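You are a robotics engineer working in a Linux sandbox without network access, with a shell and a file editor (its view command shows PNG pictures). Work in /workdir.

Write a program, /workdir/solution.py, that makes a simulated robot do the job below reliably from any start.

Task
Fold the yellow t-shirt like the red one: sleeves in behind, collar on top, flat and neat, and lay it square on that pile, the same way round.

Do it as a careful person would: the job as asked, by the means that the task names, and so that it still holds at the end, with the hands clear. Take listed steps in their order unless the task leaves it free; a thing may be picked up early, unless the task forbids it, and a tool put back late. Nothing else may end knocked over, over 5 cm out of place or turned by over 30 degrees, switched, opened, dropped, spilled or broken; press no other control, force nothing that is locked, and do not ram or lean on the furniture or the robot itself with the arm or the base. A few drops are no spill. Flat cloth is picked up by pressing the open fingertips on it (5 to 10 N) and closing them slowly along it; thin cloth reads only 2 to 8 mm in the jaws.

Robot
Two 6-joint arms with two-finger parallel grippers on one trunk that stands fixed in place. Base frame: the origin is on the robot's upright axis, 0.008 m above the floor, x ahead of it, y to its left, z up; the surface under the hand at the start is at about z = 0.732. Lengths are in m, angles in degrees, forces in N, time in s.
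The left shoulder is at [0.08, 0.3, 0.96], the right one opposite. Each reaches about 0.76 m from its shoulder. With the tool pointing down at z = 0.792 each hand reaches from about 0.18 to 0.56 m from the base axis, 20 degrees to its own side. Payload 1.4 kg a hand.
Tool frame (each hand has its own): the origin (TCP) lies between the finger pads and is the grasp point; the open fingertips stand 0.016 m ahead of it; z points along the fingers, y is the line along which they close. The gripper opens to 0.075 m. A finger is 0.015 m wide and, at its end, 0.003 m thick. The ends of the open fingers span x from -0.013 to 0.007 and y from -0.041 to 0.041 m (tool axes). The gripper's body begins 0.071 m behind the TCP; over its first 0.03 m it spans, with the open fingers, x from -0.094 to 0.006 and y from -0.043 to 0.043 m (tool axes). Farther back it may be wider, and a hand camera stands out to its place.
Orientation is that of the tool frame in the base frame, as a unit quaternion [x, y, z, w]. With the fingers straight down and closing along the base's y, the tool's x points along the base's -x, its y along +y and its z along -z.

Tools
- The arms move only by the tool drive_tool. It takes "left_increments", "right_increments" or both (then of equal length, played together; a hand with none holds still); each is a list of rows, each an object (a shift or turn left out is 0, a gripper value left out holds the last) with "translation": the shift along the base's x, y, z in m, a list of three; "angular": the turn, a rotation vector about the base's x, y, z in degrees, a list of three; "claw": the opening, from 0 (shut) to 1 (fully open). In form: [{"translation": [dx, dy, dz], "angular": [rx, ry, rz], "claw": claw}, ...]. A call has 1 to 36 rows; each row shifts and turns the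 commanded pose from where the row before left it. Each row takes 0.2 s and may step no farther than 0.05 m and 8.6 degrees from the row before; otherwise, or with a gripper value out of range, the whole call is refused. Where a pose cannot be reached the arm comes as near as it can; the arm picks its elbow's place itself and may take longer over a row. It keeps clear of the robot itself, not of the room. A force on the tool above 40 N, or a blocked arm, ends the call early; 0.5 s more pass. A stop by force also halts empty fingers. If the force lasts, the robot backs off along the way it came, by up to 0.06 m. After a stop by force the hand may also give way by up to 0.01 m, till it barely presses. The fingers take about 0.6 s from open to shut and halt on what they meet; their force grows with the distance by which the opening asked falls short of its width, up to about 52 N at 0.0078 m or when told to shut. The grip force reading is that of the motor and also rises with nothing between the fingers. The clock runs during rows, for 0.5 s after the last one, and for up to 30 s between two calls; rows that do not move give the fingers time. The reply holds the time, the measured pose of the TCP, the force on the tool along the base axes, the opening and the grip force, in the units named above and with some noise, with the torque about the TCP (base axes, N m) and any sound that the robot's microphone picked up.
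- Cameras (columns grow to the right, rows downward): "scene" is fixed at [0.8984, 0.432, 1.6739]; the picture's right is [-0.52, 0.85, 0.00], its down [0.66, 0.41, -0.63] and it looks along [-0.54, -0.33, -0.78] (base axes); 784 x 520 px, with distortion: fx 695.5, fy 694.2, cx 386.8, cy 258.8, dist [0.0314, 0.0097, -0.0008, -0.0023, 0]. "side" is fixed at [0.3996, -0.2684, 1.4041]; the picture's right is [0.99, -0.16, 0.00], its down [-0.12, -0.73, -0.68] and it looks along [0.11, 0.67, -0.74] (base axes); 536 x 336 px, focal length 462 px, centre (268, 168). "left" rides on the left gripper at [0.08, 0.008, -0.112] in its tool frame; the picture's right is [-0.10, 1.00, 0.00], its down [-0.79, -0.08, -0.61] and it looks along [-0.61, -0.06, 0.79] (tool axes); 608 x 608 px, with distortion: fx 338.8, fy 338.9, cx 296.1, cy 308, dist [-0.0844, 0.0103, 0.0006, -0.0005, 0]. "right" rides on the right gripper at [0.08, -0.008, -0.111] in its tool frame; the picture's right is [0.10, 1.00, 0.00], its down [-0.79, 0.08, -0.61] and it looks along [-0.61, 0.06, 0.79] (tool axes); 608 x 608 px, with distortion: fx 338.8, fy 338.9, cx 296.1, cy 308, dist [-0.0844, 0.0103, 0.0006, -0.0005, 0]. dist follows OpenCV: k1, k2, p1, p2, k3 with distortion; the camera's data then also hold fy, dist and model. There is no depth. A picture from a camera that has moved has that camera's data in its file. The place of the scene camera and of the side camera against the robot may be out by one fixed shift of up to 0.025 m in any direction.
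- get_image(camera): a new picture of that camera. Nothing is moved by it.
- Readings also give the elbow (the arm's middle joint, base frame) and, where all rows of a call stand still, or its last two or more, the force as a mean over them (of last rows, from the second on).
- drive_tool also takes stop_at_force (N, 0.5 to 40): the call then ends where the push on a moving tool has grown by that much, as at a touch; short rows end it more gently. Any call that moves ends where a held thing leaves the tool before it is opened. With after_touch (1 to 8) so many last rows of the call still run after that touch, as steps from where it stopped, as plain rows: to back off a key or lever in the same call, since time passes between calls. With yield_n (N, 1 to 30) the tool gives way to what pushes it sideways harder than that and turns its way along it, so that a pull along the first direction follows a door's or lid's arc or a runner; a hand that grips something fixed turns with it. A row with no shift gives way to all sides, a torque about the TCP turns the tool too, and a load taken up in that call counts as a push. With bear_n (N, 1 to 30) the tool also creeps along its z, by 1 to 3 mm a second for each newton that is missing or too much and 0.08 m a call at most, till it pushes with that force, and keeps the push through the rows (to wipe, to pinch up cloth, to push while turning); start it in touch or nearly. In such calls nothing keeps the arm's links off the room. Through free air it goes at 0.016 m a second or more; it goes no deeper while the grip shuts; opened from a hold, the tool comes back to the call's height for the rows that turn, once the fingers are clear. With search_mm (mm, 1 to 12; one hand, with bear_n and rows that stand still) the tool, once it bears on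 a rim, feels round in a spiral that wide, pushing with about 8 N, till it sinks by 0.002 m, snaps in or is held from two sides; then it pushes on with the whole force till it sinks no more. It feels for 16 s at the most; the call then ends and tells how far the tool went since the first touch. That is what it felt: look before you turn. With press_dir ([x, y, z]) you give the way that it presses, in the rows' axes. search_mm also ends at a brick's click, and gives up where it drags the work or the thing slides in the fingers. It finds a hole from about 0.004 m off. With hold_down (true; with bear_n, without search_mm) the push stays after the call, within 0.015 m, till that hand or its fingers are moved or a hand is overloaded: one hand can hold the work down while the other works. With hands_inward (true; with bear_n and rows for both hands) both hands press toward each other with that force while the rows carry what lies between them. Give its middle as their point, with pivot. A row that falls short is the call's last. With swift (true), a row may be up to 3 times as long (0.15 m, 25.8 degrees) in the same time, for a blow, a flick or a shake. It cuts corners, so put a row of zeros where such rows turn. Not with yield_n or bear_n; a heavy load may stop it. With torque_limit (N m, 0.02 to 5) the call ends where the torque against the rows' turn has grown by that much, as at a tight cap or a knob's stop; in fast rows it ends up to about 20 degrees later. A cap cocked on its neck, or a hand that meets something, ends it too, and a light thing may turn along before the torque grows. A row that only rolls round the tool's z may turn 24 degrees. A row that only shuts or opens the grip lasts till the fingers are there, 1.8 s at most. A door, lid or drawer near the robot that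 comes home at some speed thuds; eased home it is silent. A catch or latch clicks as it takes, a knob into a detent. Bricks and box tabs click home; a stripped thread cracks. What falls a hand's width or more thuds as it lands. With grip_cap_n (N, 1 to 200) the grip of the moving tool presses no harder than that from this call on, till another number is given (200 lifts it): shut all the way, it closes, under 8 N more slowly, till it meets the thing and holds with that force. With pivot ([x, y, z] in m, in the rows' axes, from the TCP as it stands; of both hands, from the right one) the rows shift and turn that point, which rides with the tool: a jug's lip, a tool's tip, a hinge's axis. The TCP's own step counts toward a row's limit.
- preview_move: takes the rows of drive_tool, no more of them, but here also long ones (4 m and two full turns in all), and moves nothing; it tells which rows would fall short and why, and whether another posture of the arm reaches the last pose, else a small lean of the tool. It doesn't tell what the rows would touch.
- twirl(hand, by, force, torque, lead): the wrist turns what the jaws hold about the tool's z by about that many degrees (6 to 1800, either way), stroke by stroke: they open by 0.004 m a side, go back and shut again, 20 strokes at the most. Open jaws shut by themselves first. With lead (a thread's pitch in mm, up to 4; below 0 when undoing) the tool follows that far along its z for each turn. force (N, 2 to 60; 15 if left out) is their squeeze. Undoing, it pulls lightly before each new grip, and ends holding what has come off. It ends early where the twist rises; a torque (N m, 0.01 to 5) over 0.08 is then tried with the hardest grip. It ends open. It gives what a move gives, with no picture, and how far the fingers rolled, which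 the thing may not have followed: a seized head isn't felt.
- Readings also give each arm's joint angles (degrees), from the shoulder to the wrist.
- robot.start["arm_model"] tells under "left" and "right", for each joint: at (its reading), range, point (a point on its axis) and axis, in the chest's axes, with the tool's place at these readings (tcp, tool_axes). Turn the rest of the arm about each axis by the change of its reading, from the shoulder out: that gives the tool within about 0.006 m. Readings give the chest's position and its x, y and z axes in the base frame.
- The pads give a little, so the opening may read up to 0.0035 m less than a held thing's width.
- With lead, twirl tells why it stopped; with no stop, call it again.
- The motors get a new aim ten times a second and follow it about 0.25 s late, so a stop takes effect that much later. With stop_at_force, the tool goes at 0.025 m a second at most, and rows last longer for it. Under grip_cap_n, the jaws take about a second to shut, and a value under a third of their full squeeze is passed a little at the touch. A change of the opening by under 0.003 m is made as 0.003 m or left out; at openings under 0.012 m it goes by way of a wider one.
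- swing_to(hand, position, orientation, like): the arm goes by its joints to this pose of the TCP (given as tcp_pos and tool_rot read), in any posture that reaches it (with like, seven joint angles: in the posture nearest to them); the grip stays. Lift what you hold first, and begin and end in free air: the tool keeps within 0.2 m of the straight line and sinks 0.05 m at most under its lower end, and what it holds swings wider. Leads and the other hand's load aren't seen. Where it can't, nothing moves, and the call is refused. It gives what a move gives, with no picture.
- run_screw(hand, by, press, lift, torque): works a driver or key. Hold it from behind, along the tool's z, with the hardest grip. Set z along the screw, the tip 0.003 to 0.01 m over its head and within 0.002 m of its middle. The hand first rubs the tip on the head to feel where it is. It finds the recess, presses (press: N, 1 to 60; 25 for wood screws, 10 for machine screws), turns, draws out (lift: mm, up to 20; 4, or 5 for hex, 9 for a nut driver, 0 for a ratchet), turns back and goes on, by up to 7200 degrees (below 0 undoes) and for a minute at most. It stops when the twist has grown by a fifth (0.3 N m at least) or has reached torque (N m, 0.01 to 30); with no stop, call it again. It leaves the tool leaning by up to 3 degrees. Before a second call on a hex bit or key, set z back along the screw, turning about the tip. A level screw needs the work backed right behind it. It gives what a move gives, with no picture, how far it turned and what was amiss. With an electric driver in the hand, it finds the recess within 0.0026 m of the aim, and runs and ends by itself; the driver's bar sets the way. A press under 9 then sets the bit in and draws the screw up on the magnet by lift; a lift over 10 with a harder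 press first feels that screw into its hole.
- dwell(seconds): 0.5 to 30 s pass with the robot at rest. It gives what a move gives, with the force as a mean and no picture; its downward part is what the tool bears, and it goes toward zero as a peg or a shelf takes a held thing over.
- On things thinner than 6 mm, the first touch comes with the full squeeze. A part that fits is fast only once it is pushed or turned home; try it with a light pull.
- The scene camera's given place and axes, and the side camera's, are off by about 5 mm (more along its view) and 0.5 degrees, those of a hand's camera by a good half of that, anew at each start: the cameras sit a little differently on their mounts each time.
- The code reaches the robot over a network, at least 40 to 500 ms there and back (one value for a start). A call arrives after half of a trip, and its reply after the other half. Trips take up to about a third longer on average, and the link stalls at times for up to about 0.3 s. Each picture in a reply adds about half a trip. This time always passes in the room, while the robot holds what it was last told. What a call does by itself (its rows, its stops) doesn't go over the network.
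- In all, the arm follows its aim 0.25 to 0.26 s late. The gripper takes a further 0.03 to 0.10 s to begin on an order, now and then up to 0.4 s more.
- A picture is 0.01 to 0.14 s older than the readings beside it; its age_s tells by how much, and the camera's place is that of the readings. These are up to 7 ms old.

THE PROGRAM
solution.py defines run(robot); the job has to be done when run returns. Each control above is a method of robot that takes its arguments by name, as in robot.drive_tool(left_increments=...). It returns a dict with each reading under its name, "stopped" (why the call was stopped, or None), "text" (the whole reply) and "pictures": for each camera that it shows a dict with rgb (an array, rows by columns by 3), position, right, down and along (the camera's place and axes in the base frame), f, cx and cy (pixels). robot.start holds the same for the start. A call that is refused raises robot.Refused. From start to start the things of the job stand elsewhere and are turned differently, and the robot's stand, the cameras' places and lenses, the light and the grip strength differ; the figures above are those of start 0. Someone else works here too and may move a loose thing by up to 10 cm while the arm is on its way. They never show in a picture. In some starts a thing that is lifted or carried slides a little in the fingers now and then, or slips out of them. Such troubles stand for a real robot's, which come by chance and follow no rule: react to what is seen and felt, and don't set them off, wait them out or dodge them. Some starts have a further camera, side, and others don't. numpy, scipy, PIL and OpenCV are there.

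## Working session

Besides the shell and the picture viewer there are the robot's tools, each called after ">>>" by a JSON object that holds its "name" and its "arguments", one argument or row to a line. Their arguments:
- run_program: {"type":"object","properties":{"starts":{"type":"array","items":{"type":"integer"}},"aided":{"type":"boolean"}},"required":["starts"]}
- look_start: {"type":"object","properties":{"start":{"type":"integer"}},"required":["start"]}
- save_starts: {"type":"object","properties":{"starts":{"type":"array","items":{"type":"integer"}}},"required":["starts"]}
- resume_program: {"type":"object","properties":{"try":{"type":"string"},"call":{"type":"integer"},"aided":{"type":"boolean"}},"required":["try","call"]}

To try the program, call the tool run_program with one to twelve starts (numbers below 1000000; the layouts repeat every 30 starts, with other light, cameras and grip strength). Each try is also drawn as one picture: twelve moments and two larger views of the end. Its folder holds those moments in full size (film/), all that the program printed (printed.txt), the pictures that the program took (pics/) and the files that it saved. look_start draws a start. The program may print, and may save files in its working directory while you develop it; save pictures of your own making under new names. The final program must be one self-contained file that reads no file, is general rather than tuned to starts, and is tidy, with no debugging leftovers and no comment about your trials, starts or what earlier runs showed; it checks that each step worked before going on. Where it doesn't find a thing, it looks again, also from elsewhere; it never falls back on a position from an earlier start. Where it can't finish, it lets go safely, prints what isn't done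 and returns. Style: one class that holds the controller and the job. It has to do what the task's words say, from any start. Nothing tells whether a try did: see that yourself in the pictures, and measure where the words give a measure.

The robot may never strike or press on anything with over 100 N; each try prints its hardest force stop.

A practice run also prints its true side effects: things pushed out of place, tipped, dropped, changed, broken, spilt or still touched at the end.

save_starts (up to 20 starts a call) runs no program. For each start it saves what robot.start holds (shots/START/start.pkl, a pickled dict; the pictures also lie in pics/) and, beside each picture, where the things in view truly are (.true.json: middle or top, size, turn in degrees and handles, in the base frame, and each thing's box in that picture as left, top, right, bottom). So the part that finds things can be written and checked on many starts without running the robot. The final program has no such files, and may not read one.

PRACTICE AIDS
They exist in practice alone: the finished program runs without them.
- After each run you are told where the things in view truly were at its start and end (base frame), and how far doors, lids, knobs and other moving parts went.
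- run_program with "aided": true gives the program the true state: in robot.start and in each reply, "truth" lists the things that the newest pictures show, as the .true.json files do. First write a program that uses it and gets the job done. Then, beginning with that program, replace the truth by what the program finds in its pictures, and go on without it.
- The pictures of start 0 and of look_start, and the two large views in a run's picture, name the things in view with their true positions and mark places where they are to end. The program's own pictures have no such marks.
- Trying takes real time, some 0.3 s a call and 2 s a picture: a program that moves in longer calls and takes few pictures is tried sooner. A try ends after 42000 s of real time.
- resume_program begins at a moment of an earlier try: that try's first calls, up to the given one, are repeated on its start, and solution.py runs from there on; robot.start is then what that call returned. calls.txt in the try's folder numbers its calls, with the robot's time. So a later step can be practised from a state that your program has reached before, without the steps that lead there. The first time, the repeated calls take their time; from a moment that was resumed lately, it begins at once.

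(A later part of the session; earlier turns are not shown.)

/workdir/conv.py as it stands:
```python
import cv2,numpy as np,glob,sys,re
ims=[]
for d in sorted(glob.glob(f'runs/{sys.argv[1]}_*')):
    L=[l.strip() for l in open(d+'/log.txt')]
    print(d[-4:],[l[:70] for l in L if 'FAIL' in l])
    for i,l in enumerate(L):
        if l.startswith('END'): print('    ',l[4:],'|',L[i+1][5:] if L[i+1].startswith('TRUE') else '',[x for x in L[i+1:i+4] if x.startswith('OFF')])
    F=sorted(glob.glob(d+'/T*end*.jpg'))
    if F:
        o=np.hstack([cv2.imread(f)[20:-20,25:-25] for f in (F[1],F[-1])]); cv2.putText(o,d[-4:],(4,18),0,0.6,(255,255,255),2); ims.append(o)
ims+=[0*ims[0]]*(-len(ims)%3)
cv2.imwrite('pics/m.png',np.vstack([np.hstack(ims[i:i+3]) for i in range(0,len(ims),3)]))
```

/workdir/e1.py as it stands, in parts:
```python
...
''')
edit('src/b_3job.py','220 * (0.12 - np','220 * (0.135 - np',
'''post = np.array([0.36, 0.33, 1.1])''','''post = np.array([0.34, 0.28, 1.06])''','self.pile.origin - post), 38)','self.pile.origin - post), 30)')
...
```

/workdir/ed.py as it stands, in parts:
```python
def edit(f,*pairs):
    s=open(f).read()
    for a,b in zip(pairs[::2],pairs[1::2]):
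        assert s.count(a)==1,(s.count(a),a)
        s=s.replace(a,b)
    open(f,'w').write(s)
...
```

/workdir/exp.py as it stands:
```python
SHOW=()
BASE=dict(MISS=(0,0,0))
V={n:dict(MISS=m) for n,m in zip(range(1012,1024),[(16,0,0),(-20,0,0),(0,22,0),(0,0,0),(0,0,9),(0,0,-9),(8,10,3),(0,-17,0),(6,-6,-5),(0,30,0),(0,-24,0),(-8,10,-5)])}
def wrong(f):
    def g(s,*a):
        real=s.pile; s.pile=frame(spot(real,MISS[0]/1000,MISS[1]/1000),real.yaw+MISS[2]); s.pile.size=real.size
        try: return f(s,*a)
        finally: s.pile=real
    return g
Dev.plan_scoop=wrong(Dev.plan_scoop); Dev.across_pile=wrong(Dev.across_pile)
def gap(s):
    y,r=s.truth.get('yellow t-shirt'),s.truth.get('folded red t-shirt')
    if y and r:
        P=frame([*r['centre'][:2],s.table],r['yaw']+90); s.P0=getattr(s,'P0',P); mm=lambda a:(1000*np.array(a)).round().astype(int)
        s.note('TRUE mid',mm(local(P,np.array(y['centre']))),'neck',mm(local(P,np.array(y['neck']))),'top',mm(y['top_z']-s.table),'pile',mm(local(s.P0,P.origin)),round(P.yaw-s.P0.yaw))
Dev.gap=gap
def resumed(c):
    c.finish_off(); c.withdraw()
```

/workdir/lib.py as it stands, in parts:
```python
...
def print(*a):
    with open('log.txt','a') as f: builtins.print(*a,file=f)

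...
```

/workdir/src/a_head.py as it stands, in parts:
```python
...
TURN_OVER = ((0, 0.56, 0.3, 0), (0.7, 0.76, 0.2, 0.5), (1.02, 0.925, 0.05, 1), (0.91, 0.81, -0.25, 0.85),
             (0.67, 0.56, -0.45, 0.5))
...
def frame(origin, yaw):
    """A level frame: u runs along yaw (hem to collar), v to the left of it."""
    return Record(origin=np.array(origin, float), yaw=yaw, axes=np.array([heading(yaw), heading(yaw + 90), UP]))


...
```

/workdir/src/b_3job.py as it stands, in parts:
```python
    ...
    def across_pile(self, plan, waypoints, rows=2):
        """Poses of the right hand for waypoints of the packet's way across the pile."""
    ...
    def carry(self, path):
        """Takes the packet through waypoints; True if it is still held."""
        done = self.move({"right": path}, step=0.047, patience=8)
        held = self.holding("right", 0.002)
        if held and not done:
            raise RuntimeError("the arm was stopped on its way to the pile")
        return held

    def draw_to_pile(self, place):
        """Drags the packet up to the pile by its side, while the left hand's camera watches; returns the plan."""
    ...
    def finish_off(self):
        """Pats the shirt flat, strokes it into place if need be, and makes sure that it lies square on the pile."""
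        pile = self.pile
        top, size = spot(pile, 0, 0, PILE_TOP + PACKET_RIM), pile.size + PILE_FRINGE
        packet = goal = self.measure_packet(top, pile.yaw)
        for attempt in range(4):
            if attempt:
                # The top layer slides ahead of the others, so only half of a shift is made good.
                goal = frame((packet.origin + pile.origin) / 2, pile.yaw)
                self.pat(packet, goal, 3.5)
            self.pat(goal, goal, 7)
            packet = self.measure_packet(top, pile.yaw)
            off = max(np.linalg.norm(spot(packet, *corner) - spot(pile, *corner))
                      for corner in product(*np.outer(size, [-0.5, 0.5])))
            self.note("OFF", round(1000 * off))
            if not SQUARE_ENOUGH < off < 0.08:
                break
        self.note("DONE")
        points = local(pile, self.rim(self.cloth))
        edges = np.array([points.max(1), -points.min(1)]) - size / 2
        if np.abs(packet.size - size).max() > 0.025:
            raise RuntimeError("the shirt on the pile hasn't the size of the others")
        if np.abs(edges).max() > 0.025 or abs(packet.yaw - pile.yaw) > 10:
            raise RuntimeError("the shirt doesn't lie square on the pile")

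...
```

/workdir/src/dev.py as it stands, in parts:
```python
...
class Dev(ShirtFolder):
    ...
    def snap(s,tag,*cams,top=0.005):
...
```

```bash
cd /workdir && python3 conv.py 065
```

```text
1012 []
     [18 -8] 2 [174 188] [ -67  106 -102   88] | mid [15 -7] neck [103  -6] top 79 pile [0 0] 0 []
     [15 -9] 2 [178 185] [ -73  106 -100   87] | mid [13 -7] neck [101  -6] top 72 pile [0 0] 0 ['OFF 23']
     [14 -1] -3 [186 189] [-83 110 -98  89] | mid [ 6 -4] neck [96 -7] top 68 pile [0 0] 0 ['OFF 20']
     [10  0] -1 [190 189] [-87 106 -96  93] | mid [ 2 -4] neck [88 -3] top 66 pile [0 0] 0 ['OFF 13']
1013 []
     [-14  -5] -1 [193 188] [-111   83 -100   90] | mid [-24  -3] neck [72 -1] top 81 pile [0 0] 0 []
     [-17  -2] -0 [197 184] [-116   81  -94   90] | mid [-26   0] neck [71 -1] top 70 pile [0 0] 0 ['OFF 18']
     [-20   0] 0 [195 187] [-117   78  -93   94] | mid [-26   1] neck [70  0] top 67 pile [0 0] 0 ['OFF 20']
     [-19   0] 0 [197 189] [-117   80  -94   95] | mid [-27   1] neck [70  0] top 66 pile [0 0] 0 ['OFF 19']
     [-19   2] -1 [196 189] [-117   79  -93   96] | mid [-28   2] neck [70  1] top 66 pile [0 0] 0 ['OFF 21']
1014 []
     [ 1 17] 2 [207 176] [-101  106  -73  107] | mid [-9 15] neck [93 20] top 83 pile [0 0] 0 []
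     [-1 19] 4 [206 177] [-104  105  -74  108] | mid [-11  18] neck [93 22] top 74 pile [0 0] 0 ['OFF 26']
     [-3 16] 0 [207 177] [-106  101  -73  105] | mid [-13  16] neck [92 13] top 71 pile [0 0] 0 ['OFF 17']
1015 []
     [ 5 -3] 0 [190 180] [-90 100 -93  87] | mid [-4 -2] neck [91 -7] top 89 pile [0 0] 0 []
     [3 0] 0 [194 178] [-94 100 -89  89] | mid [-4  1] neck [92 -6] top 72 pile [0 0] 0 ['OFF 3']
1016 []
     [14 -3] 0 [191 199] [ -81  110 -103   96] | mid [-3 -6] neck [89  7] top 107 pile [0 0] 0 []
     [13 -3] 1 [194 196] [ -84  111 -101   96] | mid [-3 -3] neck [92  8] top 83 pile [0 0] 0 ['OFF 16']
1017 []
     [2 9] -9 [197 188] [-107  103  -96  102] | mid [-9  5] neck [ 87 -11] top 82 pile [0 0] 0 []
     [-2  8] -7 [200 193] [-109  102  -95  103] | mid [-10   6] neck [87 -9] top 71 pile [0 0] 0 ['OFF 23']
     [-1  6] -4 [199 194] [-105  101  -94  101] | mid [-10   5] neck [87 -5] top 70 pile [0 0] 0 ['OFF 15']
1018 []
     [13  6] 4 [192 159] [-85 111 -77  89] | mid [ 2 -2] neck [98 11] top 93 pile [0 0] 0 []
     [6 4] 6 [189 162] [-92 105 -81  88] | mid [-1 -3] neck [96 11] top 78 pile [0 0] 0 ['OFF 20']
     [2 0] 1 [193 167] [-95 100 -83  83] | mid [-5 -3] neck [93  3] top 77 pile [0 0] 0 ['OFF 5']
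1019 []
     [  3 -13] 2 [194 184] [ -93  101 -107   79] | mid [ -7 -15] neck [ 96 -11] top 92 pile [0 0] 0 []
     [  0 -12] 2 [200 179] [ -98  102 -103   78] | mid [-10 -14] neck [ 96 -13] top 69 pile [0 0] 0 ['OFF 15']
1020 []
     [15 14] -5 [199 172] [-89 110 -76 101] | mid [0 7] neck [99 -2] top 91 pile [0 0] 0 []
     [12 15] -4 [200 172] [-91 111 -75 102] | mid [-1 12] neck [98  1] top 78 pile [0 0] 0 ['OFF 29']
     [ 6 16] -0 [195 178] [-92 103 -73 105] | mid [-4 14] neck [93  9] top 75 pile [ 0 -1] 0 ['OFF 19']
     [ 4 17] 1 [193 178] [-93 102 -71 106] | mid [-5 15] neck [90  9] top 74 pile [ 0 -1] 0 ['OFF 19']
     [ 4 16] 1 [193 179] [-93 102 -72 105] | mid [-6 15] neck [89 10] top 74 pile [ 0 -1] 0 ['OFF 19']
1021 []
     [ 5 23] -7 [189 187] [-96 100 -61 125] | mid [-10  30] neck [86 21] top 77 pile [0 0] 0 []
     [ 1 29] -2 [194 175] [-98 100 -57 119] | mid [-9 33] neck [88 28] top 69 pile [0 0] 0 ['OFF 33']
     [-3 15] 1 [192 174] [-100   92  -73  101] | mid [-14  29] neck [84 23] top 67 pile [ -1 -10] 1 ['OFF 17']
1022 []
     [  0 -29] 3 [187 178] [ -90   96 -118   64] | mid [ -3 -34] neck [ 95 -27] top 86 pile [0 0] 0 []
     [ -1 -29] 0 [190 178] [ -96   93 -118   60] | mid [ -6 -34] neck [ 95 -30] top 71 pile [0 0] 0 ['OFF 29']
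     [ -1 -14] -0 [197 185] [-100   97 -106   79] | mid [ -8 -24] neck [ 92 -15] top 66 pile [2 7] -3 ['OFF 14']
1023 []
     [-4  8] -9 [191 183] [-109   95  -87  111] | mid [-16  11] neck [78  0] top 82 pile [0 0] 0 []
     [-7 10] -7 [194 179] [-111   91  -85  107] | mid [-17  14] neck [78  2] top 68 pile [0 0] 0 ['OFF 27']
     [-8  8] -4 [192 179] [-109   89  -85   99] | mid [-19  11] neck [76  5] top 67 pile [ 0 -1] 0 ['OFF 22']
     [-11   8] -3 [190 180] [-109   87  -85   97] | mid [-20  11] neck [74  4] top 66 pile [ 0 -1] 0 ['OFF 19']
     [-12  10] -3 [190 180] [-110   85  -83   99] | mid [-22  12] neck [73  6] top 66 pile [ 0 -1] 0 ['OFF 22']
```

View /workdir/pics/m.png

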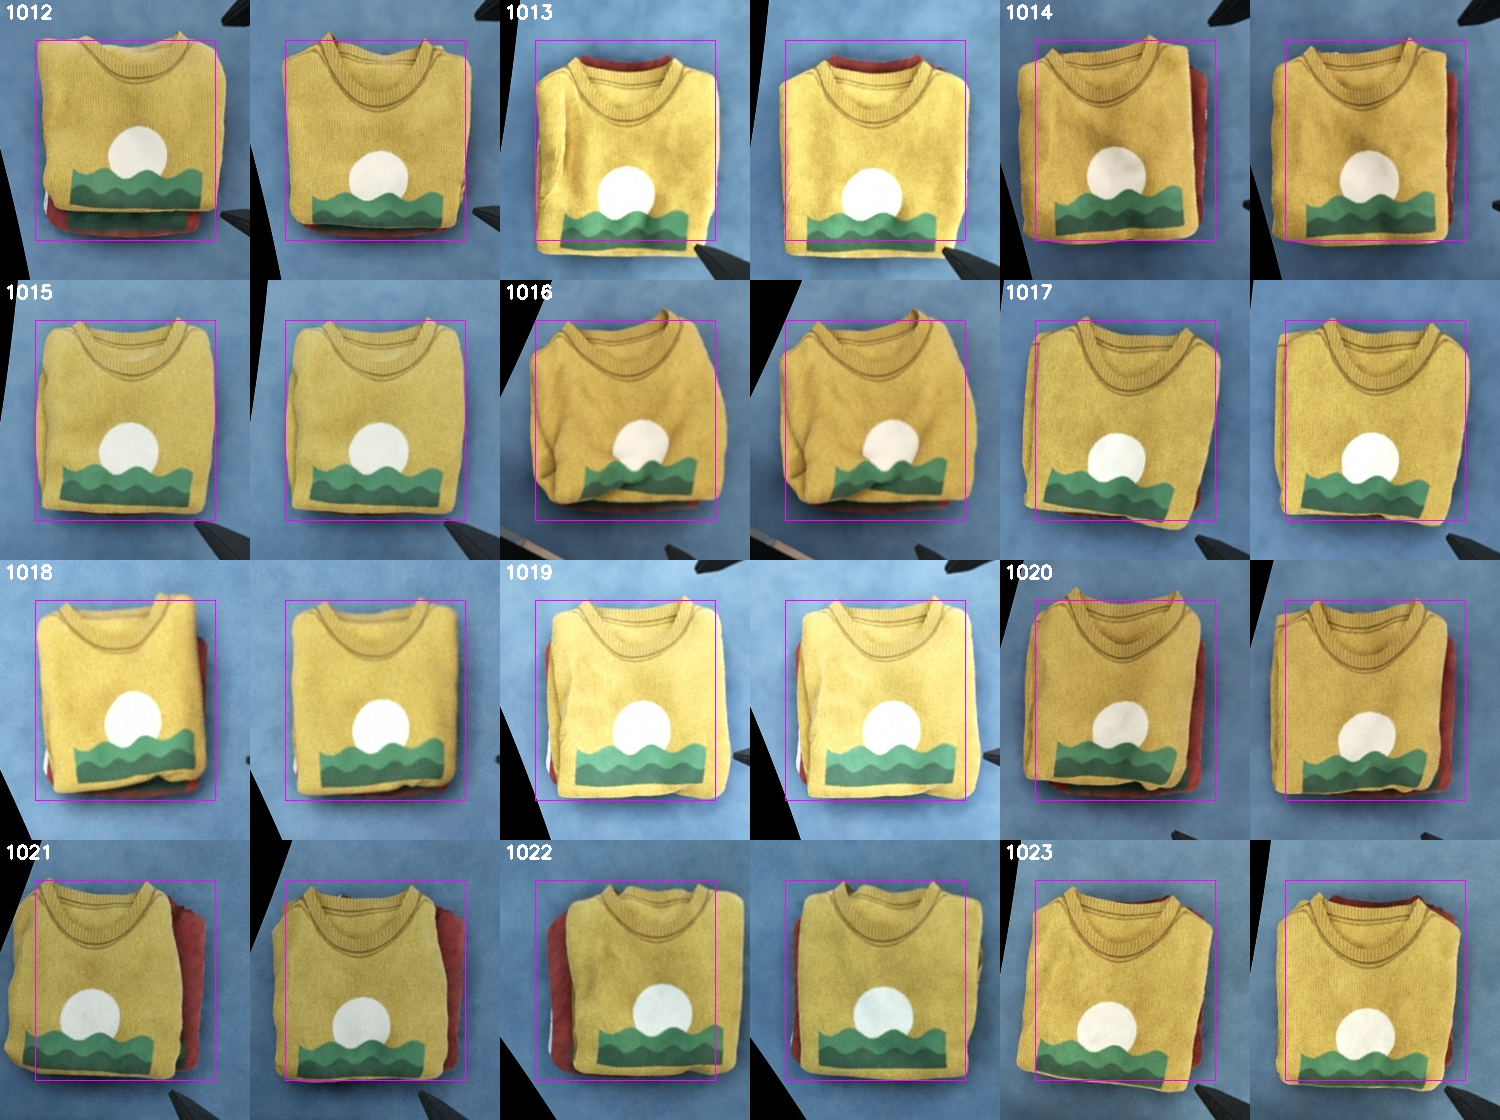

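```bash
cd /workdir && python3 - <<'E'
from ed import *
edit('src/b_3job.py','''                # The top layer slides ahead of the others, so only half of a shift is made good.
                goal = frame((packet.origin + pile.origin) / 2, pile.yaw)
''','''                # The top layer slides ahead of the others, so a shift is made good only in part at first.
                goal = frame(packet.origin + (0.4 + 0.2 * attempt) * (pile.origin - packet.origin), pile.yaw)
''')
import shutil; shutil.copy('exp.py','exp_miss.py')
open('exp.py','w').write('''SHOW=()
BASE={}
V={}
def resumed(c):
    plan=c.draw_to_pile(c.place); c.snap('S0','scene','left')
    for i,w in enumerate(TURN_OVER[:3]):
        c.carry(c.across_pile(plan,[w])); c.snap('S%d'%(i+1),'scene','left')
    print(c.arms['right'].point[0],c.table)
''')
E
sh mk.sh
```

```text
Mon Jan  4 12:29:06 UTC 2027
```

>>> {"name": "resume_program", "arguments": {
  "try": "056_start116",
  "call": 114,
  "aided": true
}}

```text
start 116: the program ran to its end; ended at 202 s after 23 calls; force stops 0; side effects: tod tee is still touched; picture: runs/066_start116/film.png
truly, at the start (base frame, m): yellow t-shirt middle [0.41, 0.099, 0.735], its own corners (two of the hem, then the upper outer ends) [[0.22, -0.07, 0.735], [0.192, 0.23, 0.735], [0.49, 0.337, 0.736], [0.532, -0.121, 0.736]], the middle of its top edge [0.589, 0.115, 0.735], 100% lying open; folded red t-shirt middle [0.315, -0.316, 0.763], turned -64.0 degrees; folded white t-shirt middle [0.317, -0.308, 0.743], turned -66.0 degrees
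truly, at the end (base frame, m): yellow t-shirt middle [0.361, -0.424, 0.856], its own corners (two of the hem, then the upper outer ends) [[0.408, -0.361, 0.87], [0.417, -0.351, 0.775], [0.364, -0.411, 0.91], [0.375, -0.414, 0.829]], the middle of its top edge [0.424, -0.359, 0.856], 13% lying open; folded red t-shirt middle [0.315, -0.316, 0.763], turned -64.0 degrees; folded white t-shirt middle [0.317, -0.308, 0.743], turned -66.0 degrees; lint roller middle [0.749, -0.485, 0.759], turned -92.0 degrees
[ 0.0601 -0.3     0.9191] 0.733057391645979
```

```bash
cd /workdir && cat > sn.py <<'E'
import cv2,numpy as np,glob,sys
d=sorted(glob.glob('runs/[0-9]*'))[-1]
a=[cv2.resize(cv2.imread(f)[40:300,120:460],(480,367),interpolation=cv2.INTER_CUBIC) for f in sorted(glob.glob(d+'/S*scene.jpg'))]
b=[cv2.resize(cv2.imread(f)[60:330,160:460],(480,432),interpolation=cv2.INTER_CUBIC) for f in sorted(glob.glob(d+'/S*left.jpg'))]
cv2.imwrite('pics/m.png',np.vstack([np.hstack(a),np.hstack(b)]))
E
python3 sn.py
```

```text
(no output)
```

View /workdir/pics/m.png

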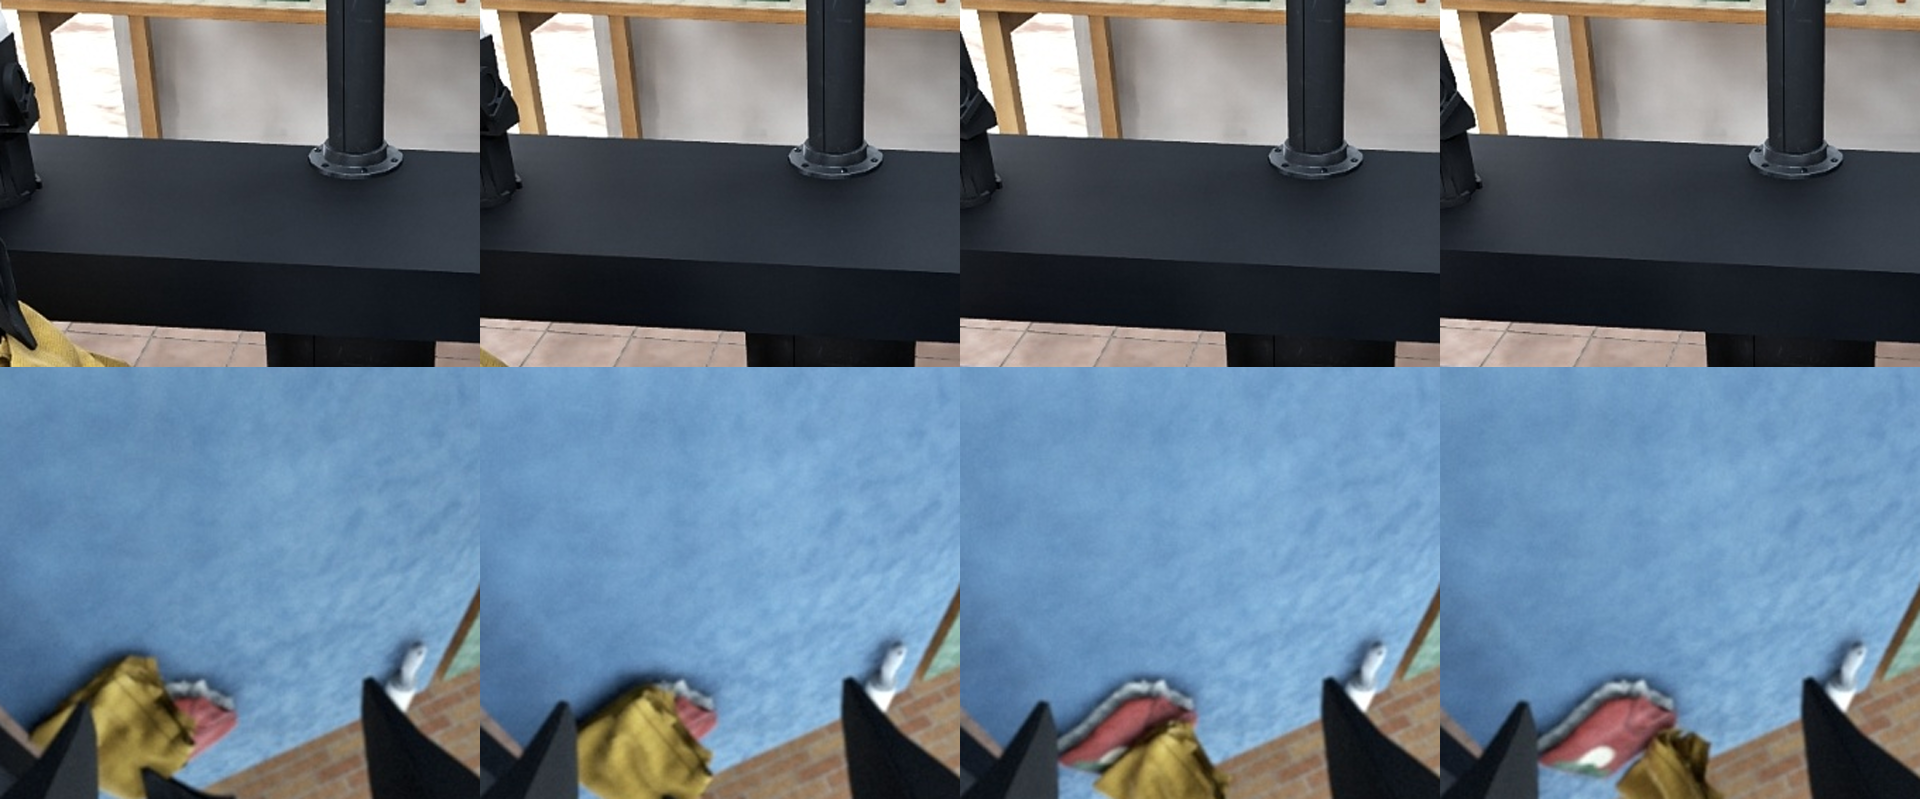

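```bash
cd /workdir && sed -i 's/\[40:300,120:460\]/[170:430,0:340]/; s/\[60:330,160:460\]/[200:416,130:370]/' sn.py && python3 sn.py
```

```text
(no output)
```

View /workdir/pics/m.png

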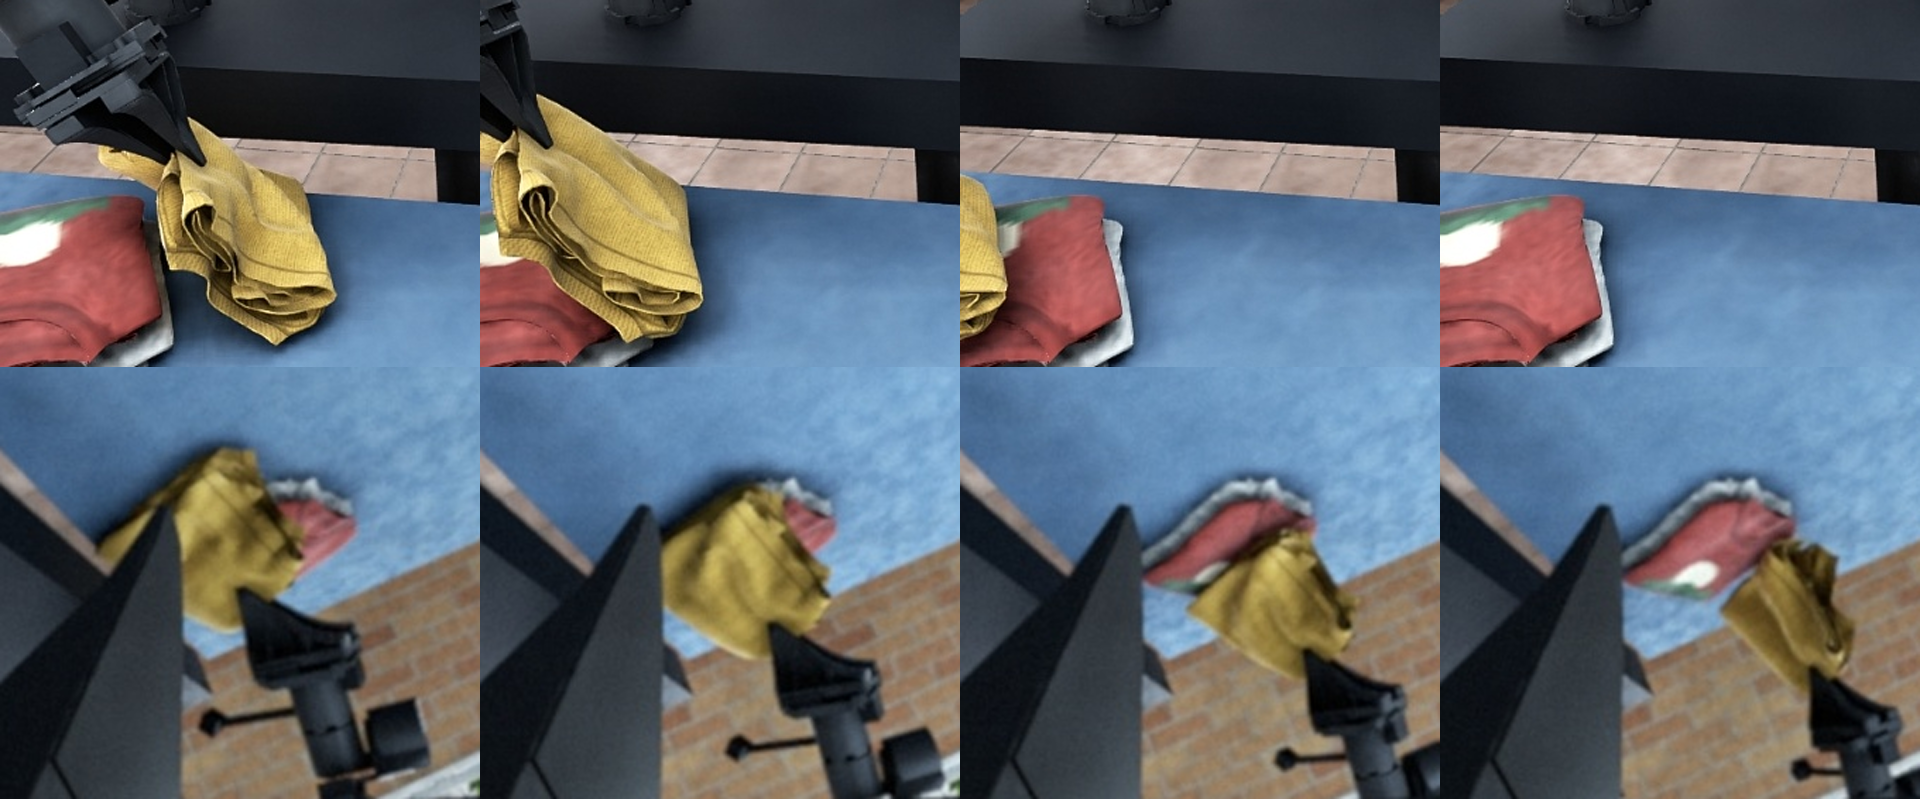

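```bash
cd /workdir && printf 'SHOW=()\nBASE={}\nV={}\ndef resumed(c):\n    c.finish_off(); c.withdraw()\n' > exp.py && python3 final.py; wc -l solution.py; sed -n 276,490p solution.py
```

```text
unused field yellow
undefined set()
1133 lines
1133 solution.py
            stopped = self.reading["stopped"]
            if not stopped and "out of reach" not in self.reading["text"]:
                first += 36
                continue
            row = re.search(r"row (\d+)", self.reading["text"])
            first = min(total, first + (max(1, int(row[1])) if row else 36))
            for hand, part in goals.items():
                self.arms[hand].width, self.arms[hand].adrift = part[first - 1].width, True
                self.resync(hand, 0.0 if stopped else part[first - 1].way)
            if stopped or not patience:
                return False
            patience -= 1
        return True

    def travel(self, goals):
        """Takes hands to poses through free air, their joints turning evenly."""
        paths = {}
        for hand, goal in goals.items():
            arm = self.arms[hand]
            paths[hand] = []
            for q in np.linspace(arm.q, self.inverse(hand, goal.tip, goal.axes)[0], 5)[1:-1]:
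                tip, axes = self.forward(hand, q)[:2]
                tip = tip + arm.fit[9:12]
                tip[2] = max(tip[2], min(arm.goal.tip[2], goal.tip[2]))
                paths[hand].append(pose(tip, axes, goal.width))
            paths[hand].append(goal)
        arrived = self.move(paths, step=0.045)
        for hand in goals:
            if arrived and self.arms[hand].adrift:
                self.anchor(hand)
        return arrived

    def rest(self):
        self.reading = self.robot.dwell(seconds=0.5)

    def step_aside(self, hand):
        return self.travel({hand: pose([0.27, 0.35 * SIDE[hand], 1.01], attitude(-45 * SIDE[hand], 18), OPEN)})

    def touch_table(self, hand, place):
        """Feels for the bare table at a place; lists the touch, if there was one, for adjust."""
        arm = self.arms[hand]
        above = pose(place + 0.1 * UP, attitude(bearing(place - arm.point[0])), 0)
        self.travel({hand: above})
        self.move({hand: [pose(place + 0.02 * UP, above.axes, 0)]})
        self.reading = self.robot.drive_tool(
            **{hand + "_increments": [{"translation": [0, 0, -0.003]}] * 20}, stop_at_force=7)
        self.resync(hand)
        terms = self.twist_terms(hand, self.joints(hand), arm.goal.tip)[2]
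        touched = self.reading["stopped"] and abs(arm.goal.tip[2] - self.table) < 0.012
        felt = [(hand, arm.goal.tip[2] - terms @ arm.fit[:12], terms)] if touched else []
        self.move({hand: [above]})
        return felt

    # --------------------------------------------------------------------- cameras

    @staticmethod
    def balanced(rgb):
        """A picture without any cold colour cast, which is judged by the table's blue."""
        sample = cv2.resize(rgb, None, fx=0.25, fy=0.25, interpolation=cv2.INTER_AREA)
        hue, saturation, value = cv2.split(cv2.cvtColor(sample, cv2.COLOR_RGB2HSV))
        bluish = (hue >= 80) & (hue <= 130) & (saturation > 25) & (value > 70)
        if bluish.mean() < 0.05:
            return rgb
        blue = np.median(sample[bluish & (saturation >= 0.7 * np.percentile(saturation[bluish], 80))], 0)
        gain = np.clip(TABLE_BLUE * blue[1] / np.maximum(blue, 1), [1, 1, 0.7], [1.5, 1, 1])
        return np.clip(rgb * gain, 0, 255).astype(np.uint8)

    def picture(self, hand):
        """A picture of a hand's camera, with what is needed to correct its pose."""
        shot = self.robot.get_image(camera=hand)["pictures"][hand]
        place = np.array(shot["position"], float)
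        axes = Rotation.from_matrix(np.array([shot["right"], shot["down"], shot["along"]]).T).as_matrix()
        terms = np.c_[self.twist_terms(hand, self.joints(hand), place), np.kron(np.eye(2), axes)]
        rgb = self.balanced(np.asarray(shot["rgb"]))
        return Record(hand=hand, shot=shot, rgb=rgb, place=place, axes=axes, terms=terms)

    def camera_pose(self, view):
        twist = view.terms @ self.arms[view.hand].fit
        return view.place + twist[:3], turn(twist[3:]) @ view.axes

    def project(self, view, points):
        place, axes = self.camera_pose(view)
        seen = ((points - place) @ axes).astype(np.float32)
        depth = np.maximum(seen[..., 2], 1e-3)
        x, y = np.clip(seen[..., 0] / depth, -1.6, 1.6), np.clip(seen[..., 1] / depth, -1.6, 1.6)
        shot = view.shot
        k1, k2, p1, p2, k3 = map(float, shot.get("dist", np.zeros(5)))
        r2 = x * x + y * y
        gain = 1 + r2 * (k1 + r2 * (k2 + r2 * k3))
        return ((x * gain + 2 * p1 * x * y + p2 * (r2 + 2 * x * x)) * shot["f"] + shot["cx"],
                (y * gain + p1 * (r2 + 2 * y * y) + 2 * p2 * x * y) * shot.get("fy", shot["f"]) + shot["cy"])

    def from_above(self, view, image, height):
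        """An image of a view laid onto the map, as if all that it shows lay at that height."""
        columns, rows = self.project(view, np.stack([MAP_X, MAP_Y, np.full_like(MAP_X, height)], -1))
        return cv2.remap(image, columns.astype(np.float32), rows.astype(np.float32), cv2.INTER_LINEAR)

    @staticmethod
    def colours(view):
        """Masks of the yellow shirt, the red shirt and the table top."""
        hue, saturation, value = cv2.split(cv2.cvtColor(cv2.GaussianBlur(view.rgb, (0, 0), 0.8), cv2.COLOR_RGB2HSV))
        return Record(yellow=(hue >= 15) & (hue <= 38) & (saturation > 70) & (value > 60),
                      red=((hue <= 8) | (hue >= 168)) & (saturation > 95) & (value > 55),
                      table=(hue >= 90) & (hue <= 120) & (saturation > 50) & (value > 70))

    # ----------------------------------------------------------------- calibration

    def table_grain(self, view):
        """The table's mottle in a view, from above, and where it is seen."""
        bare = cv2.erode(self.colours(view).table.astype(np.float32), np.ones((7, 7)))
        grey = np.log(cv2.GaussianBlur(view.rgb.astype(np.float32).sum(2), (0, 0), 0.8) + 10)
        grey, bare = cv2.split(self.from_above(view, cv2.merge([grey, bare]), self.table))
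        near = map_distance(view.place) < 2.3 * (view.place[2] - self.table)
        bare = cv2.erode(((bare > 0.99) & near).astype(np.float32), np.ones((5, 5)))
        fine, coarse = (cv2.GaussianBlur(grey * bare, (0, 0), s) / (cv2.GaussianBlur(bare, (0, 0), s) + 1e-6)
                        for s in (1, 4))
        return np.clip(fine - coarse, -0.03, 0.03) * bare, cv2.blur(bare, (37, 37))

    @staticmethod
    def match_grain(first, second, search):
        """Rows of (row, column) in one map and (row, column) of the same mottle in the other."""
        half, found = 18, []
        padded = cv2.copyMakeBorder(second[0], *[search] * 4, cv2.BORDER_CONSTANT)
        shared = ((first[1] > 0.8) & (second[1] > 0.6))[half:-half:half, half:-half:half]
        for i, j in np.argwhere(shared) * half:
            size = 2 * half + 1
            score = cv2.matchTemplate(padded[i:i + size + 2 * search, j:j + size + 2 * search],
                                      first[0][i:i + size, j:j + size], cv2.TM_CCORR_NORMED)
            a, b = np.unravel_index(score.argmax(), score.shape)
            if score[a, b] > 0.55 and 0 < min(a, b) and max(a, b) < 2 * search:
                da, db = ((s[2] - s[0]) / (4 * s[1] - 2 * s[0] - 2 * s[2] + 1e-9)
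                          for s in (score[a - 1:a + 2, b], score[a, b - 1:b + 2]))
                found.append((i + half, j + half, i + half + a + da - search, j + half + b + db - search))
        found = np.array(found).reshape(-1, 4)
        if len(found) < 7:
            return found[:0]
        warp, agree = cv2.findHomography(found[:, :2], found[:, 2:], cv2.RANSAC, 1.0)
        if warp is None or agree.sum() < 7:
            return found[:0]
        found = found[agree[:, 0] > 0]
        return found[np.linspace(0, len(found) - 1, min(len(found), 24)).astype(int)]

    def match_views(self, views, search):
        """Pairs of sight lines, in their cameras' axes, that meet on the table."""
        grains = [self.table_grain(view) for view in views]
        indices, rays = [np.zeros((0, 2), int)], [np.zeros((0, 2, 3))]
        for i in range(len(views)):
            for j in range(i):
                found = self.match_grain(grains[i], grains[j], search)
                pair = []
                for k, cells in ((i, found[:, :2]), (j, found[:, 2:])):
                    place, axes = self.camera_pose(views[k])
                    pair.append((self.places(cells) - place) @ axes)
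                indices.append(np.tile([i, j], (len(found), 1)))
                rays.append(np.stack(pair, 1))
        return np.vstack(indices), np.vstack(rays)

    def places(self, cells):
        """Places on the table of map cells given as rows of (row, column)."""
        return np.c_[[MAP_X[0, 0], MAP_Y[0, 0]] - cells * CELL, np.full(len(cells), self.table)]

    def adjust(self, views, matches, touches=()):
        """Fits both arms' errors and the table's height to matched sight lines and touches; returns the misfit."""
        indices, rays = matches
        spread = np.r_[FIT_SPREAD, FIT_SPREAD, 0.03]
        prior = np.r_[np.zeros(36), self.table]
        ahead = {}
        for hand, arm in self.arms.items():
            tip = arm.point[0] + [0.32, 0, -0.1]
            ahead[hand] = self.twist_terms(hand, self.inverse(hand, tip, attitude(0))[0], tip)[:3]

        def misfit(values):
            self.arms["left"].fit, self.arms["right"].fit, self.table = values[:18], values[18:36], values[36]
            places, axes = (np.array(part)[indices] for part in zip(*map(self.camera_pose, views)))
            sight = np.einsum("nkij,nkj->nki", axes, rays)
            height = places[..., 2:] - self.table
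            hits = places[..., :2] - sight[..., :2] * height / sight[..., 2:]
            felt = [(z + terms @ self.arms[hand].fit[:12] - self.table) / 0.0001 for hand, z, terms in touches]
            tips_off = np.ravel([ahead[hand] @ arm.fit[:12] for hand, arm in self.arms.items()])
            return np.r_[((hits[:, 0] - hits[:, 1]) / height.sum(1)).ravel() / 0.002,
                         felt, 8 * tips_off / 0.003, 8 * (values - prior) / spread]

        values = np.r_[self.arms["left"].fit, self.arms["right"].fit, self.table]
        for _ in range(8):
            rest = misfit(values)
            slope = np.array([(misfit(values + 1e-6 * unit) - rest) / 1e-6 for unit in np.eye(37)]).T
            weight = np.where(np.arange(len(rest)) < 2 * len(rays), 1 / np.sqrt(1 + rest ** 2), 1)
            values = values - np.linalg.solve(slope.T @ (slope * weight[:, None]), slope.T @ (weight * rest))
        return np.median(np.abs(misfit(values)[:2 * len(rays)])) if len(rays) else np.inf

    def look(self, x=0.28, y=0.21, z=1.06, yaw=-25, pitch=18, roll=0):
        """Pictures from both hands: the left one at this pose, the right one at its mirror image."""
        goals = {hand: pose([x, s * y, z], attitude(s * yaw, pitch, s * roll), OPEN) for hand, s in SIDE.items()}
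        if not self.travel(goals):
            for hand, goal in goals.items():
                self.travel({hand: goal})
        self.rest()
        return [self.picture(hand) for hand in SIDE]

    def calibrate(self):
        """Finds how far the arms' readings are off, from the table's mottle in several views."""
        views = []
        for where in ((0.30, 0.30, 0.99, -65, 5, 0), (0.36, 0.17, 0.93, -20, 0, 10), (0.42, 0.13, 0.98, -10, 20, 0),
                      (0.42, 0.28, 0.92, 0, 15, -20), (0.30, 0.30, 0.98, 60, 0, 0), (0.30, 0.17, 0.98, 35, 10, -15),
                      (0.25, 0.20, 1.02, -15, 8, 0), ()):
            views += self.look(*where)
        for search in (28, 6):
            matches = self.match_views(views, search)
            self.adjust(views, matches)
        bare = np.max([self.table_grain(view)[1] for view in views], 0) > 0.95
        bare = self.places(np.argwhere(cv2.erode(bare.astype(np.uint8), np.ones((5, 5)))))
        touches = []
        for hand, arm in self.arms.items():
            away = np.linalg.norm((bare - arm.point[0])[:, :2], axis=1)
            cost = np.abs(away - 0.38) + 0.1 * np.abs(bare[:, 1] - 0.2 * SIDE[hand]) + (bare[:, 0] < 0.29)
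```

```bash
cd /workdir && a=$(grep -n "def withdraw" solution.py | cut -d: -f1); b=$(grep -n "def hem_corners" solution.py | cut -d: -f1); sed -n "$((a+14)),${b}p" solution.py; tail -52 solution.py; grep -nE "note\(|seen\(|self\.top\(|open\(|truth|pickle" solution.py
```

```text
    # ------------------------------------------------------------ folding the sides

    def turn_in(self, side, edge, home, bite, spare, ahead, height, drop, press):
        """Turns the edge at (u, v), whose place in the open shirt is home, onto the back; v counts outward."""
        line = self.pile.size[1] / 2 - FOLD_INSET
        u, v = np.clip(home, edge - 0.04, edge + 0.04) - [0, bite]
        end = spot(self.shirt, u + ahead, side * (2 * line - v + spare), drop)
        start, inward = spot(self.shirt, edge[0], side * edge[1]), -side * self.shirt.axes[1]
        grips = [self.plan_grip(hand, start, bearing(inward), bite, end + 0.02 * inward) for hand in SIDE]
        grip = min(filter(None, grips), key=lambda it: it.cost - 6 * SIDE[it.hand] * side, default=None)
        if grip is None:
            return False
        known = self.outline()
        if self.pinch([grip], press):
            path = self.arc(grip, self.arms[grip.hand].goal.tip, end, height * (v - line))
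            self.move({grip.hand: path}, step=0.03, patience=6)
            self.let_go([grip.hand], inward)
        self.track(known[:, side * known[1] < line - 0.03])
        return True

    def fold_side(self, side, sleeve=True):
        """Turns one side in, first by the hem's corner and then by the cuff, till nothing of it stands out."""
        hem_tries = cuff_tries = 0
        while True:
            u, v = points = self.outline() * [[1], [side]]
            out = u[v > self.pile.size[1] / 2 + 0.032]
            if not len(out):
                return
            if out.min() < 0.05 or out.max() < self.cut.length / 2:
                corner = points[:, np.argmax(v - (u if out.min() < 0.05 else 0))]
                reached = hem_tries < 4 and any(self.turn_in(
                    side, corner + [up, 0], (up, self.cut.half), bite=0.025 + 0.004 * hem_tries, spare=0.01,
                    ahead=-0.006, height=0.9, drop=0.012, press=2.5 + 0.5 * hem_tries)
                    for up in (0.022, 0.035, 0.05, 0.07, 0.1))
                hem_tries += 1
            elif not sleeve:
                return
            else:
                corner = points[:, np.argmax(v + 0.3 * u)]
                reached = cuff_tries < 4 and any(self.turn_in(
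                    side, corner + along, self.cut.cuff[1] + along, bite=0.022 + 0.004 * cuff_tries, spare=0.022,
                    ahead=-0.008, height=0.7, drop=0.02, press=2.5 + 0.5 * cuff_tries)
                    for along in np.outer((0, 0.4, 0.8), self.cut.cuff[0] - self.cut.cuff[1]))
                cuff_tries += 1
            if not reached:
                raise RuntimeError("a side of the shirt can't be turned in")

    def stretch(self, shirt):
        """How far from their shoulders the hands have to go to turn the sleeves in, with the shirt in a frame."""
        u, v = self.cut.cuff[1]
        return max(np.linalg.norm(local(shirt, self.arms[hand].point[0]) - [u, side * out])
                   for hand, side in SIDE.items() for out in (0, v))

    def draw_near(self):
        """Slides the shirt by its hem to where it is easiest to reach on the free table; it swivels on its chest."""
        outline, yaw, lever = self.outline(), self.shirt.yaw, 0.7 * self.cut.length
        chest = spot(self.shirt, lever, 0)
        free = (clearance(self.table_top) > 0.04) & (clearance(1 - self.pile.mask) > 0.06)

        def drawn(pull, spin):
            return frame(chest - (lever + pull) * heading(yaw + spin), yaw + spin)

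        def cost(by):
            shirt = drawn(*by)
            blocked = 1 - self.on_map(free, shirt.origin + outline.T @ shirt.axes[:2]).mean()
            way = np.linalg.norm(shirt.origin - self.shirt.origin)
            return max(self.stretch(shirt), FULL_STRETCH - 0.1) + 0.1 * way + 5 * blocked

        pull, spin = min(product(np.arange(0, 0.2, 0.01), range(-39, 40, 3)), key=cost)
        places = [spot(drawn(share * pull, share * spin), 0.03, 0, 0.003) for share in np.linspace(0, 1, 7)]
        self.slide("left" if spin < 0 else "right", places, attitude(yaw), spin)

    def fold_sides(self):
        """Turns both sides in. Where a sleeve is out of reach, the hem is narrowed and the shirt drawn near first."""
        for _ in range(3):
            if self.stretch(self.shirt) < FULL_STRETCH:
                break
            for side in (-1, 1):
                self.fold_side(side, sleeve=False)
            self.draw_near()
        for side in (-1, 1):
            self.fold_side(side)

    # -------------------------------------------------------------- folding in half

    def draw_away(self, far):
        """Slides the strip away from the robot by its neck."""
        places = [spot(self.shirt, self.cut.length - 0.035 + u, 0) for u in np.linspace(0, far, 5)]
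        hand = "left" if places[-1][1] > 0 else "right"
        outward = attitude(bearing(places[-1] - self.arms[hand].point[0]), 10)
        self.slide(hand, places, self.reach(hand, places[-1] + 0.03 * UP, outward, 0).axes)

    def hem_corners(self):
        if not (self.carry(self.across_pile(plan, TURN_OVER)) and self.carry(self.across_pile(plan, LAY_DOWN, 4))):
            raise RuntimeError("the folded shirt slipped from the fingers over the pile")
        axes = self.arms["right"].goal.axes
        out = (GRIP_DEPTH + 0.03) / np.cos(np.radians(plan.skew)) * heading(self.pile.yaw + 90 + plan.skew)
        self.move({"right": [self.jaw(plan.landing + by, axes, 0.04, rows=4) for by in (0, out, out + 0.05 * UP)]},
                  patience=8)

    def finish_off(self):
        """Pats the shirt flat, strokes it into place if need be, and makes sure that it lies square on the pile."""
        pile = self.pile
        top, size = spot(pile, 0, 0, PILE_TOP + PACKET_RIM), pile.size + PILE_FRINGE
        packet = goal = self.measure_packet(top, pile.yaw)
        for attempt in range(4):
            if attempt:
                # The top layer slides ahead of the others, so a shift is made good only in part at first.
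                goal = frame(packet.origin + (0.4 + 0.2 * attempt) * (pile.origin - packet.origin), pile.yaw)
                self.pat(packet, goal, 3.5)
            self.pat(goal, goal, 7)
            packet = self.measure_packet(top, pile.yaw)
            off = max(np.linalg.norm(spot(packet, *corner) - spot(pile, *corner))
                      for corner in product(*np.outer(size, [-0.5, 0.5])))
            if not SQUARE_ENOUGH < off < 0.08:
                break
        points = local(pile, self.rim(self.cloth))
        edges = np.array([points.max(1), -points.min(1)]) - size / 2
        if np.abs(packet.size - size).max() > 0.025:
            raise RuntimeError("the shirt on the pile hasn't the size of the others")
        if np.abs(edges).max() > 0.025 or abs(packet.yaw - pile.yaw) > 10:
            raise RuntimeError("the shirt doesn't lie square on the pile")

    # --------------------------------------------------------------------- the job

    def do_job(self):
        try:
            views = self.calibrate()
            self.map_table(views)
            self.pile = self.measure_pile(views)
            self.find_pile()
            self.find_shirt()
            self.fold_sides()
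            place = self.fold_in_half()
            plan = self.draw_to_pile(place)
            self.lay_on_pile(plan)
            self.finish_off()
        except (RuntimeError, ValueError, self.robot.Refused) as trouble:
            print(f"Not done: the shirt doesn't lie neatly folded on the pile ({trouble}).")
        finally:
            self.withdraw()


def run(robot):
    ShirtFolder(robot).do_job()
```

```bash
cd /workdir && cp solution.py final_067.py && cp -r src src_067; ls runs shots | grep -cE "(start|^)3[0-9]{3}$"; md5sum solution.py
```

```text
0
ba951295d0069a8d6eccd1a6d1e187ce  solution.py
```

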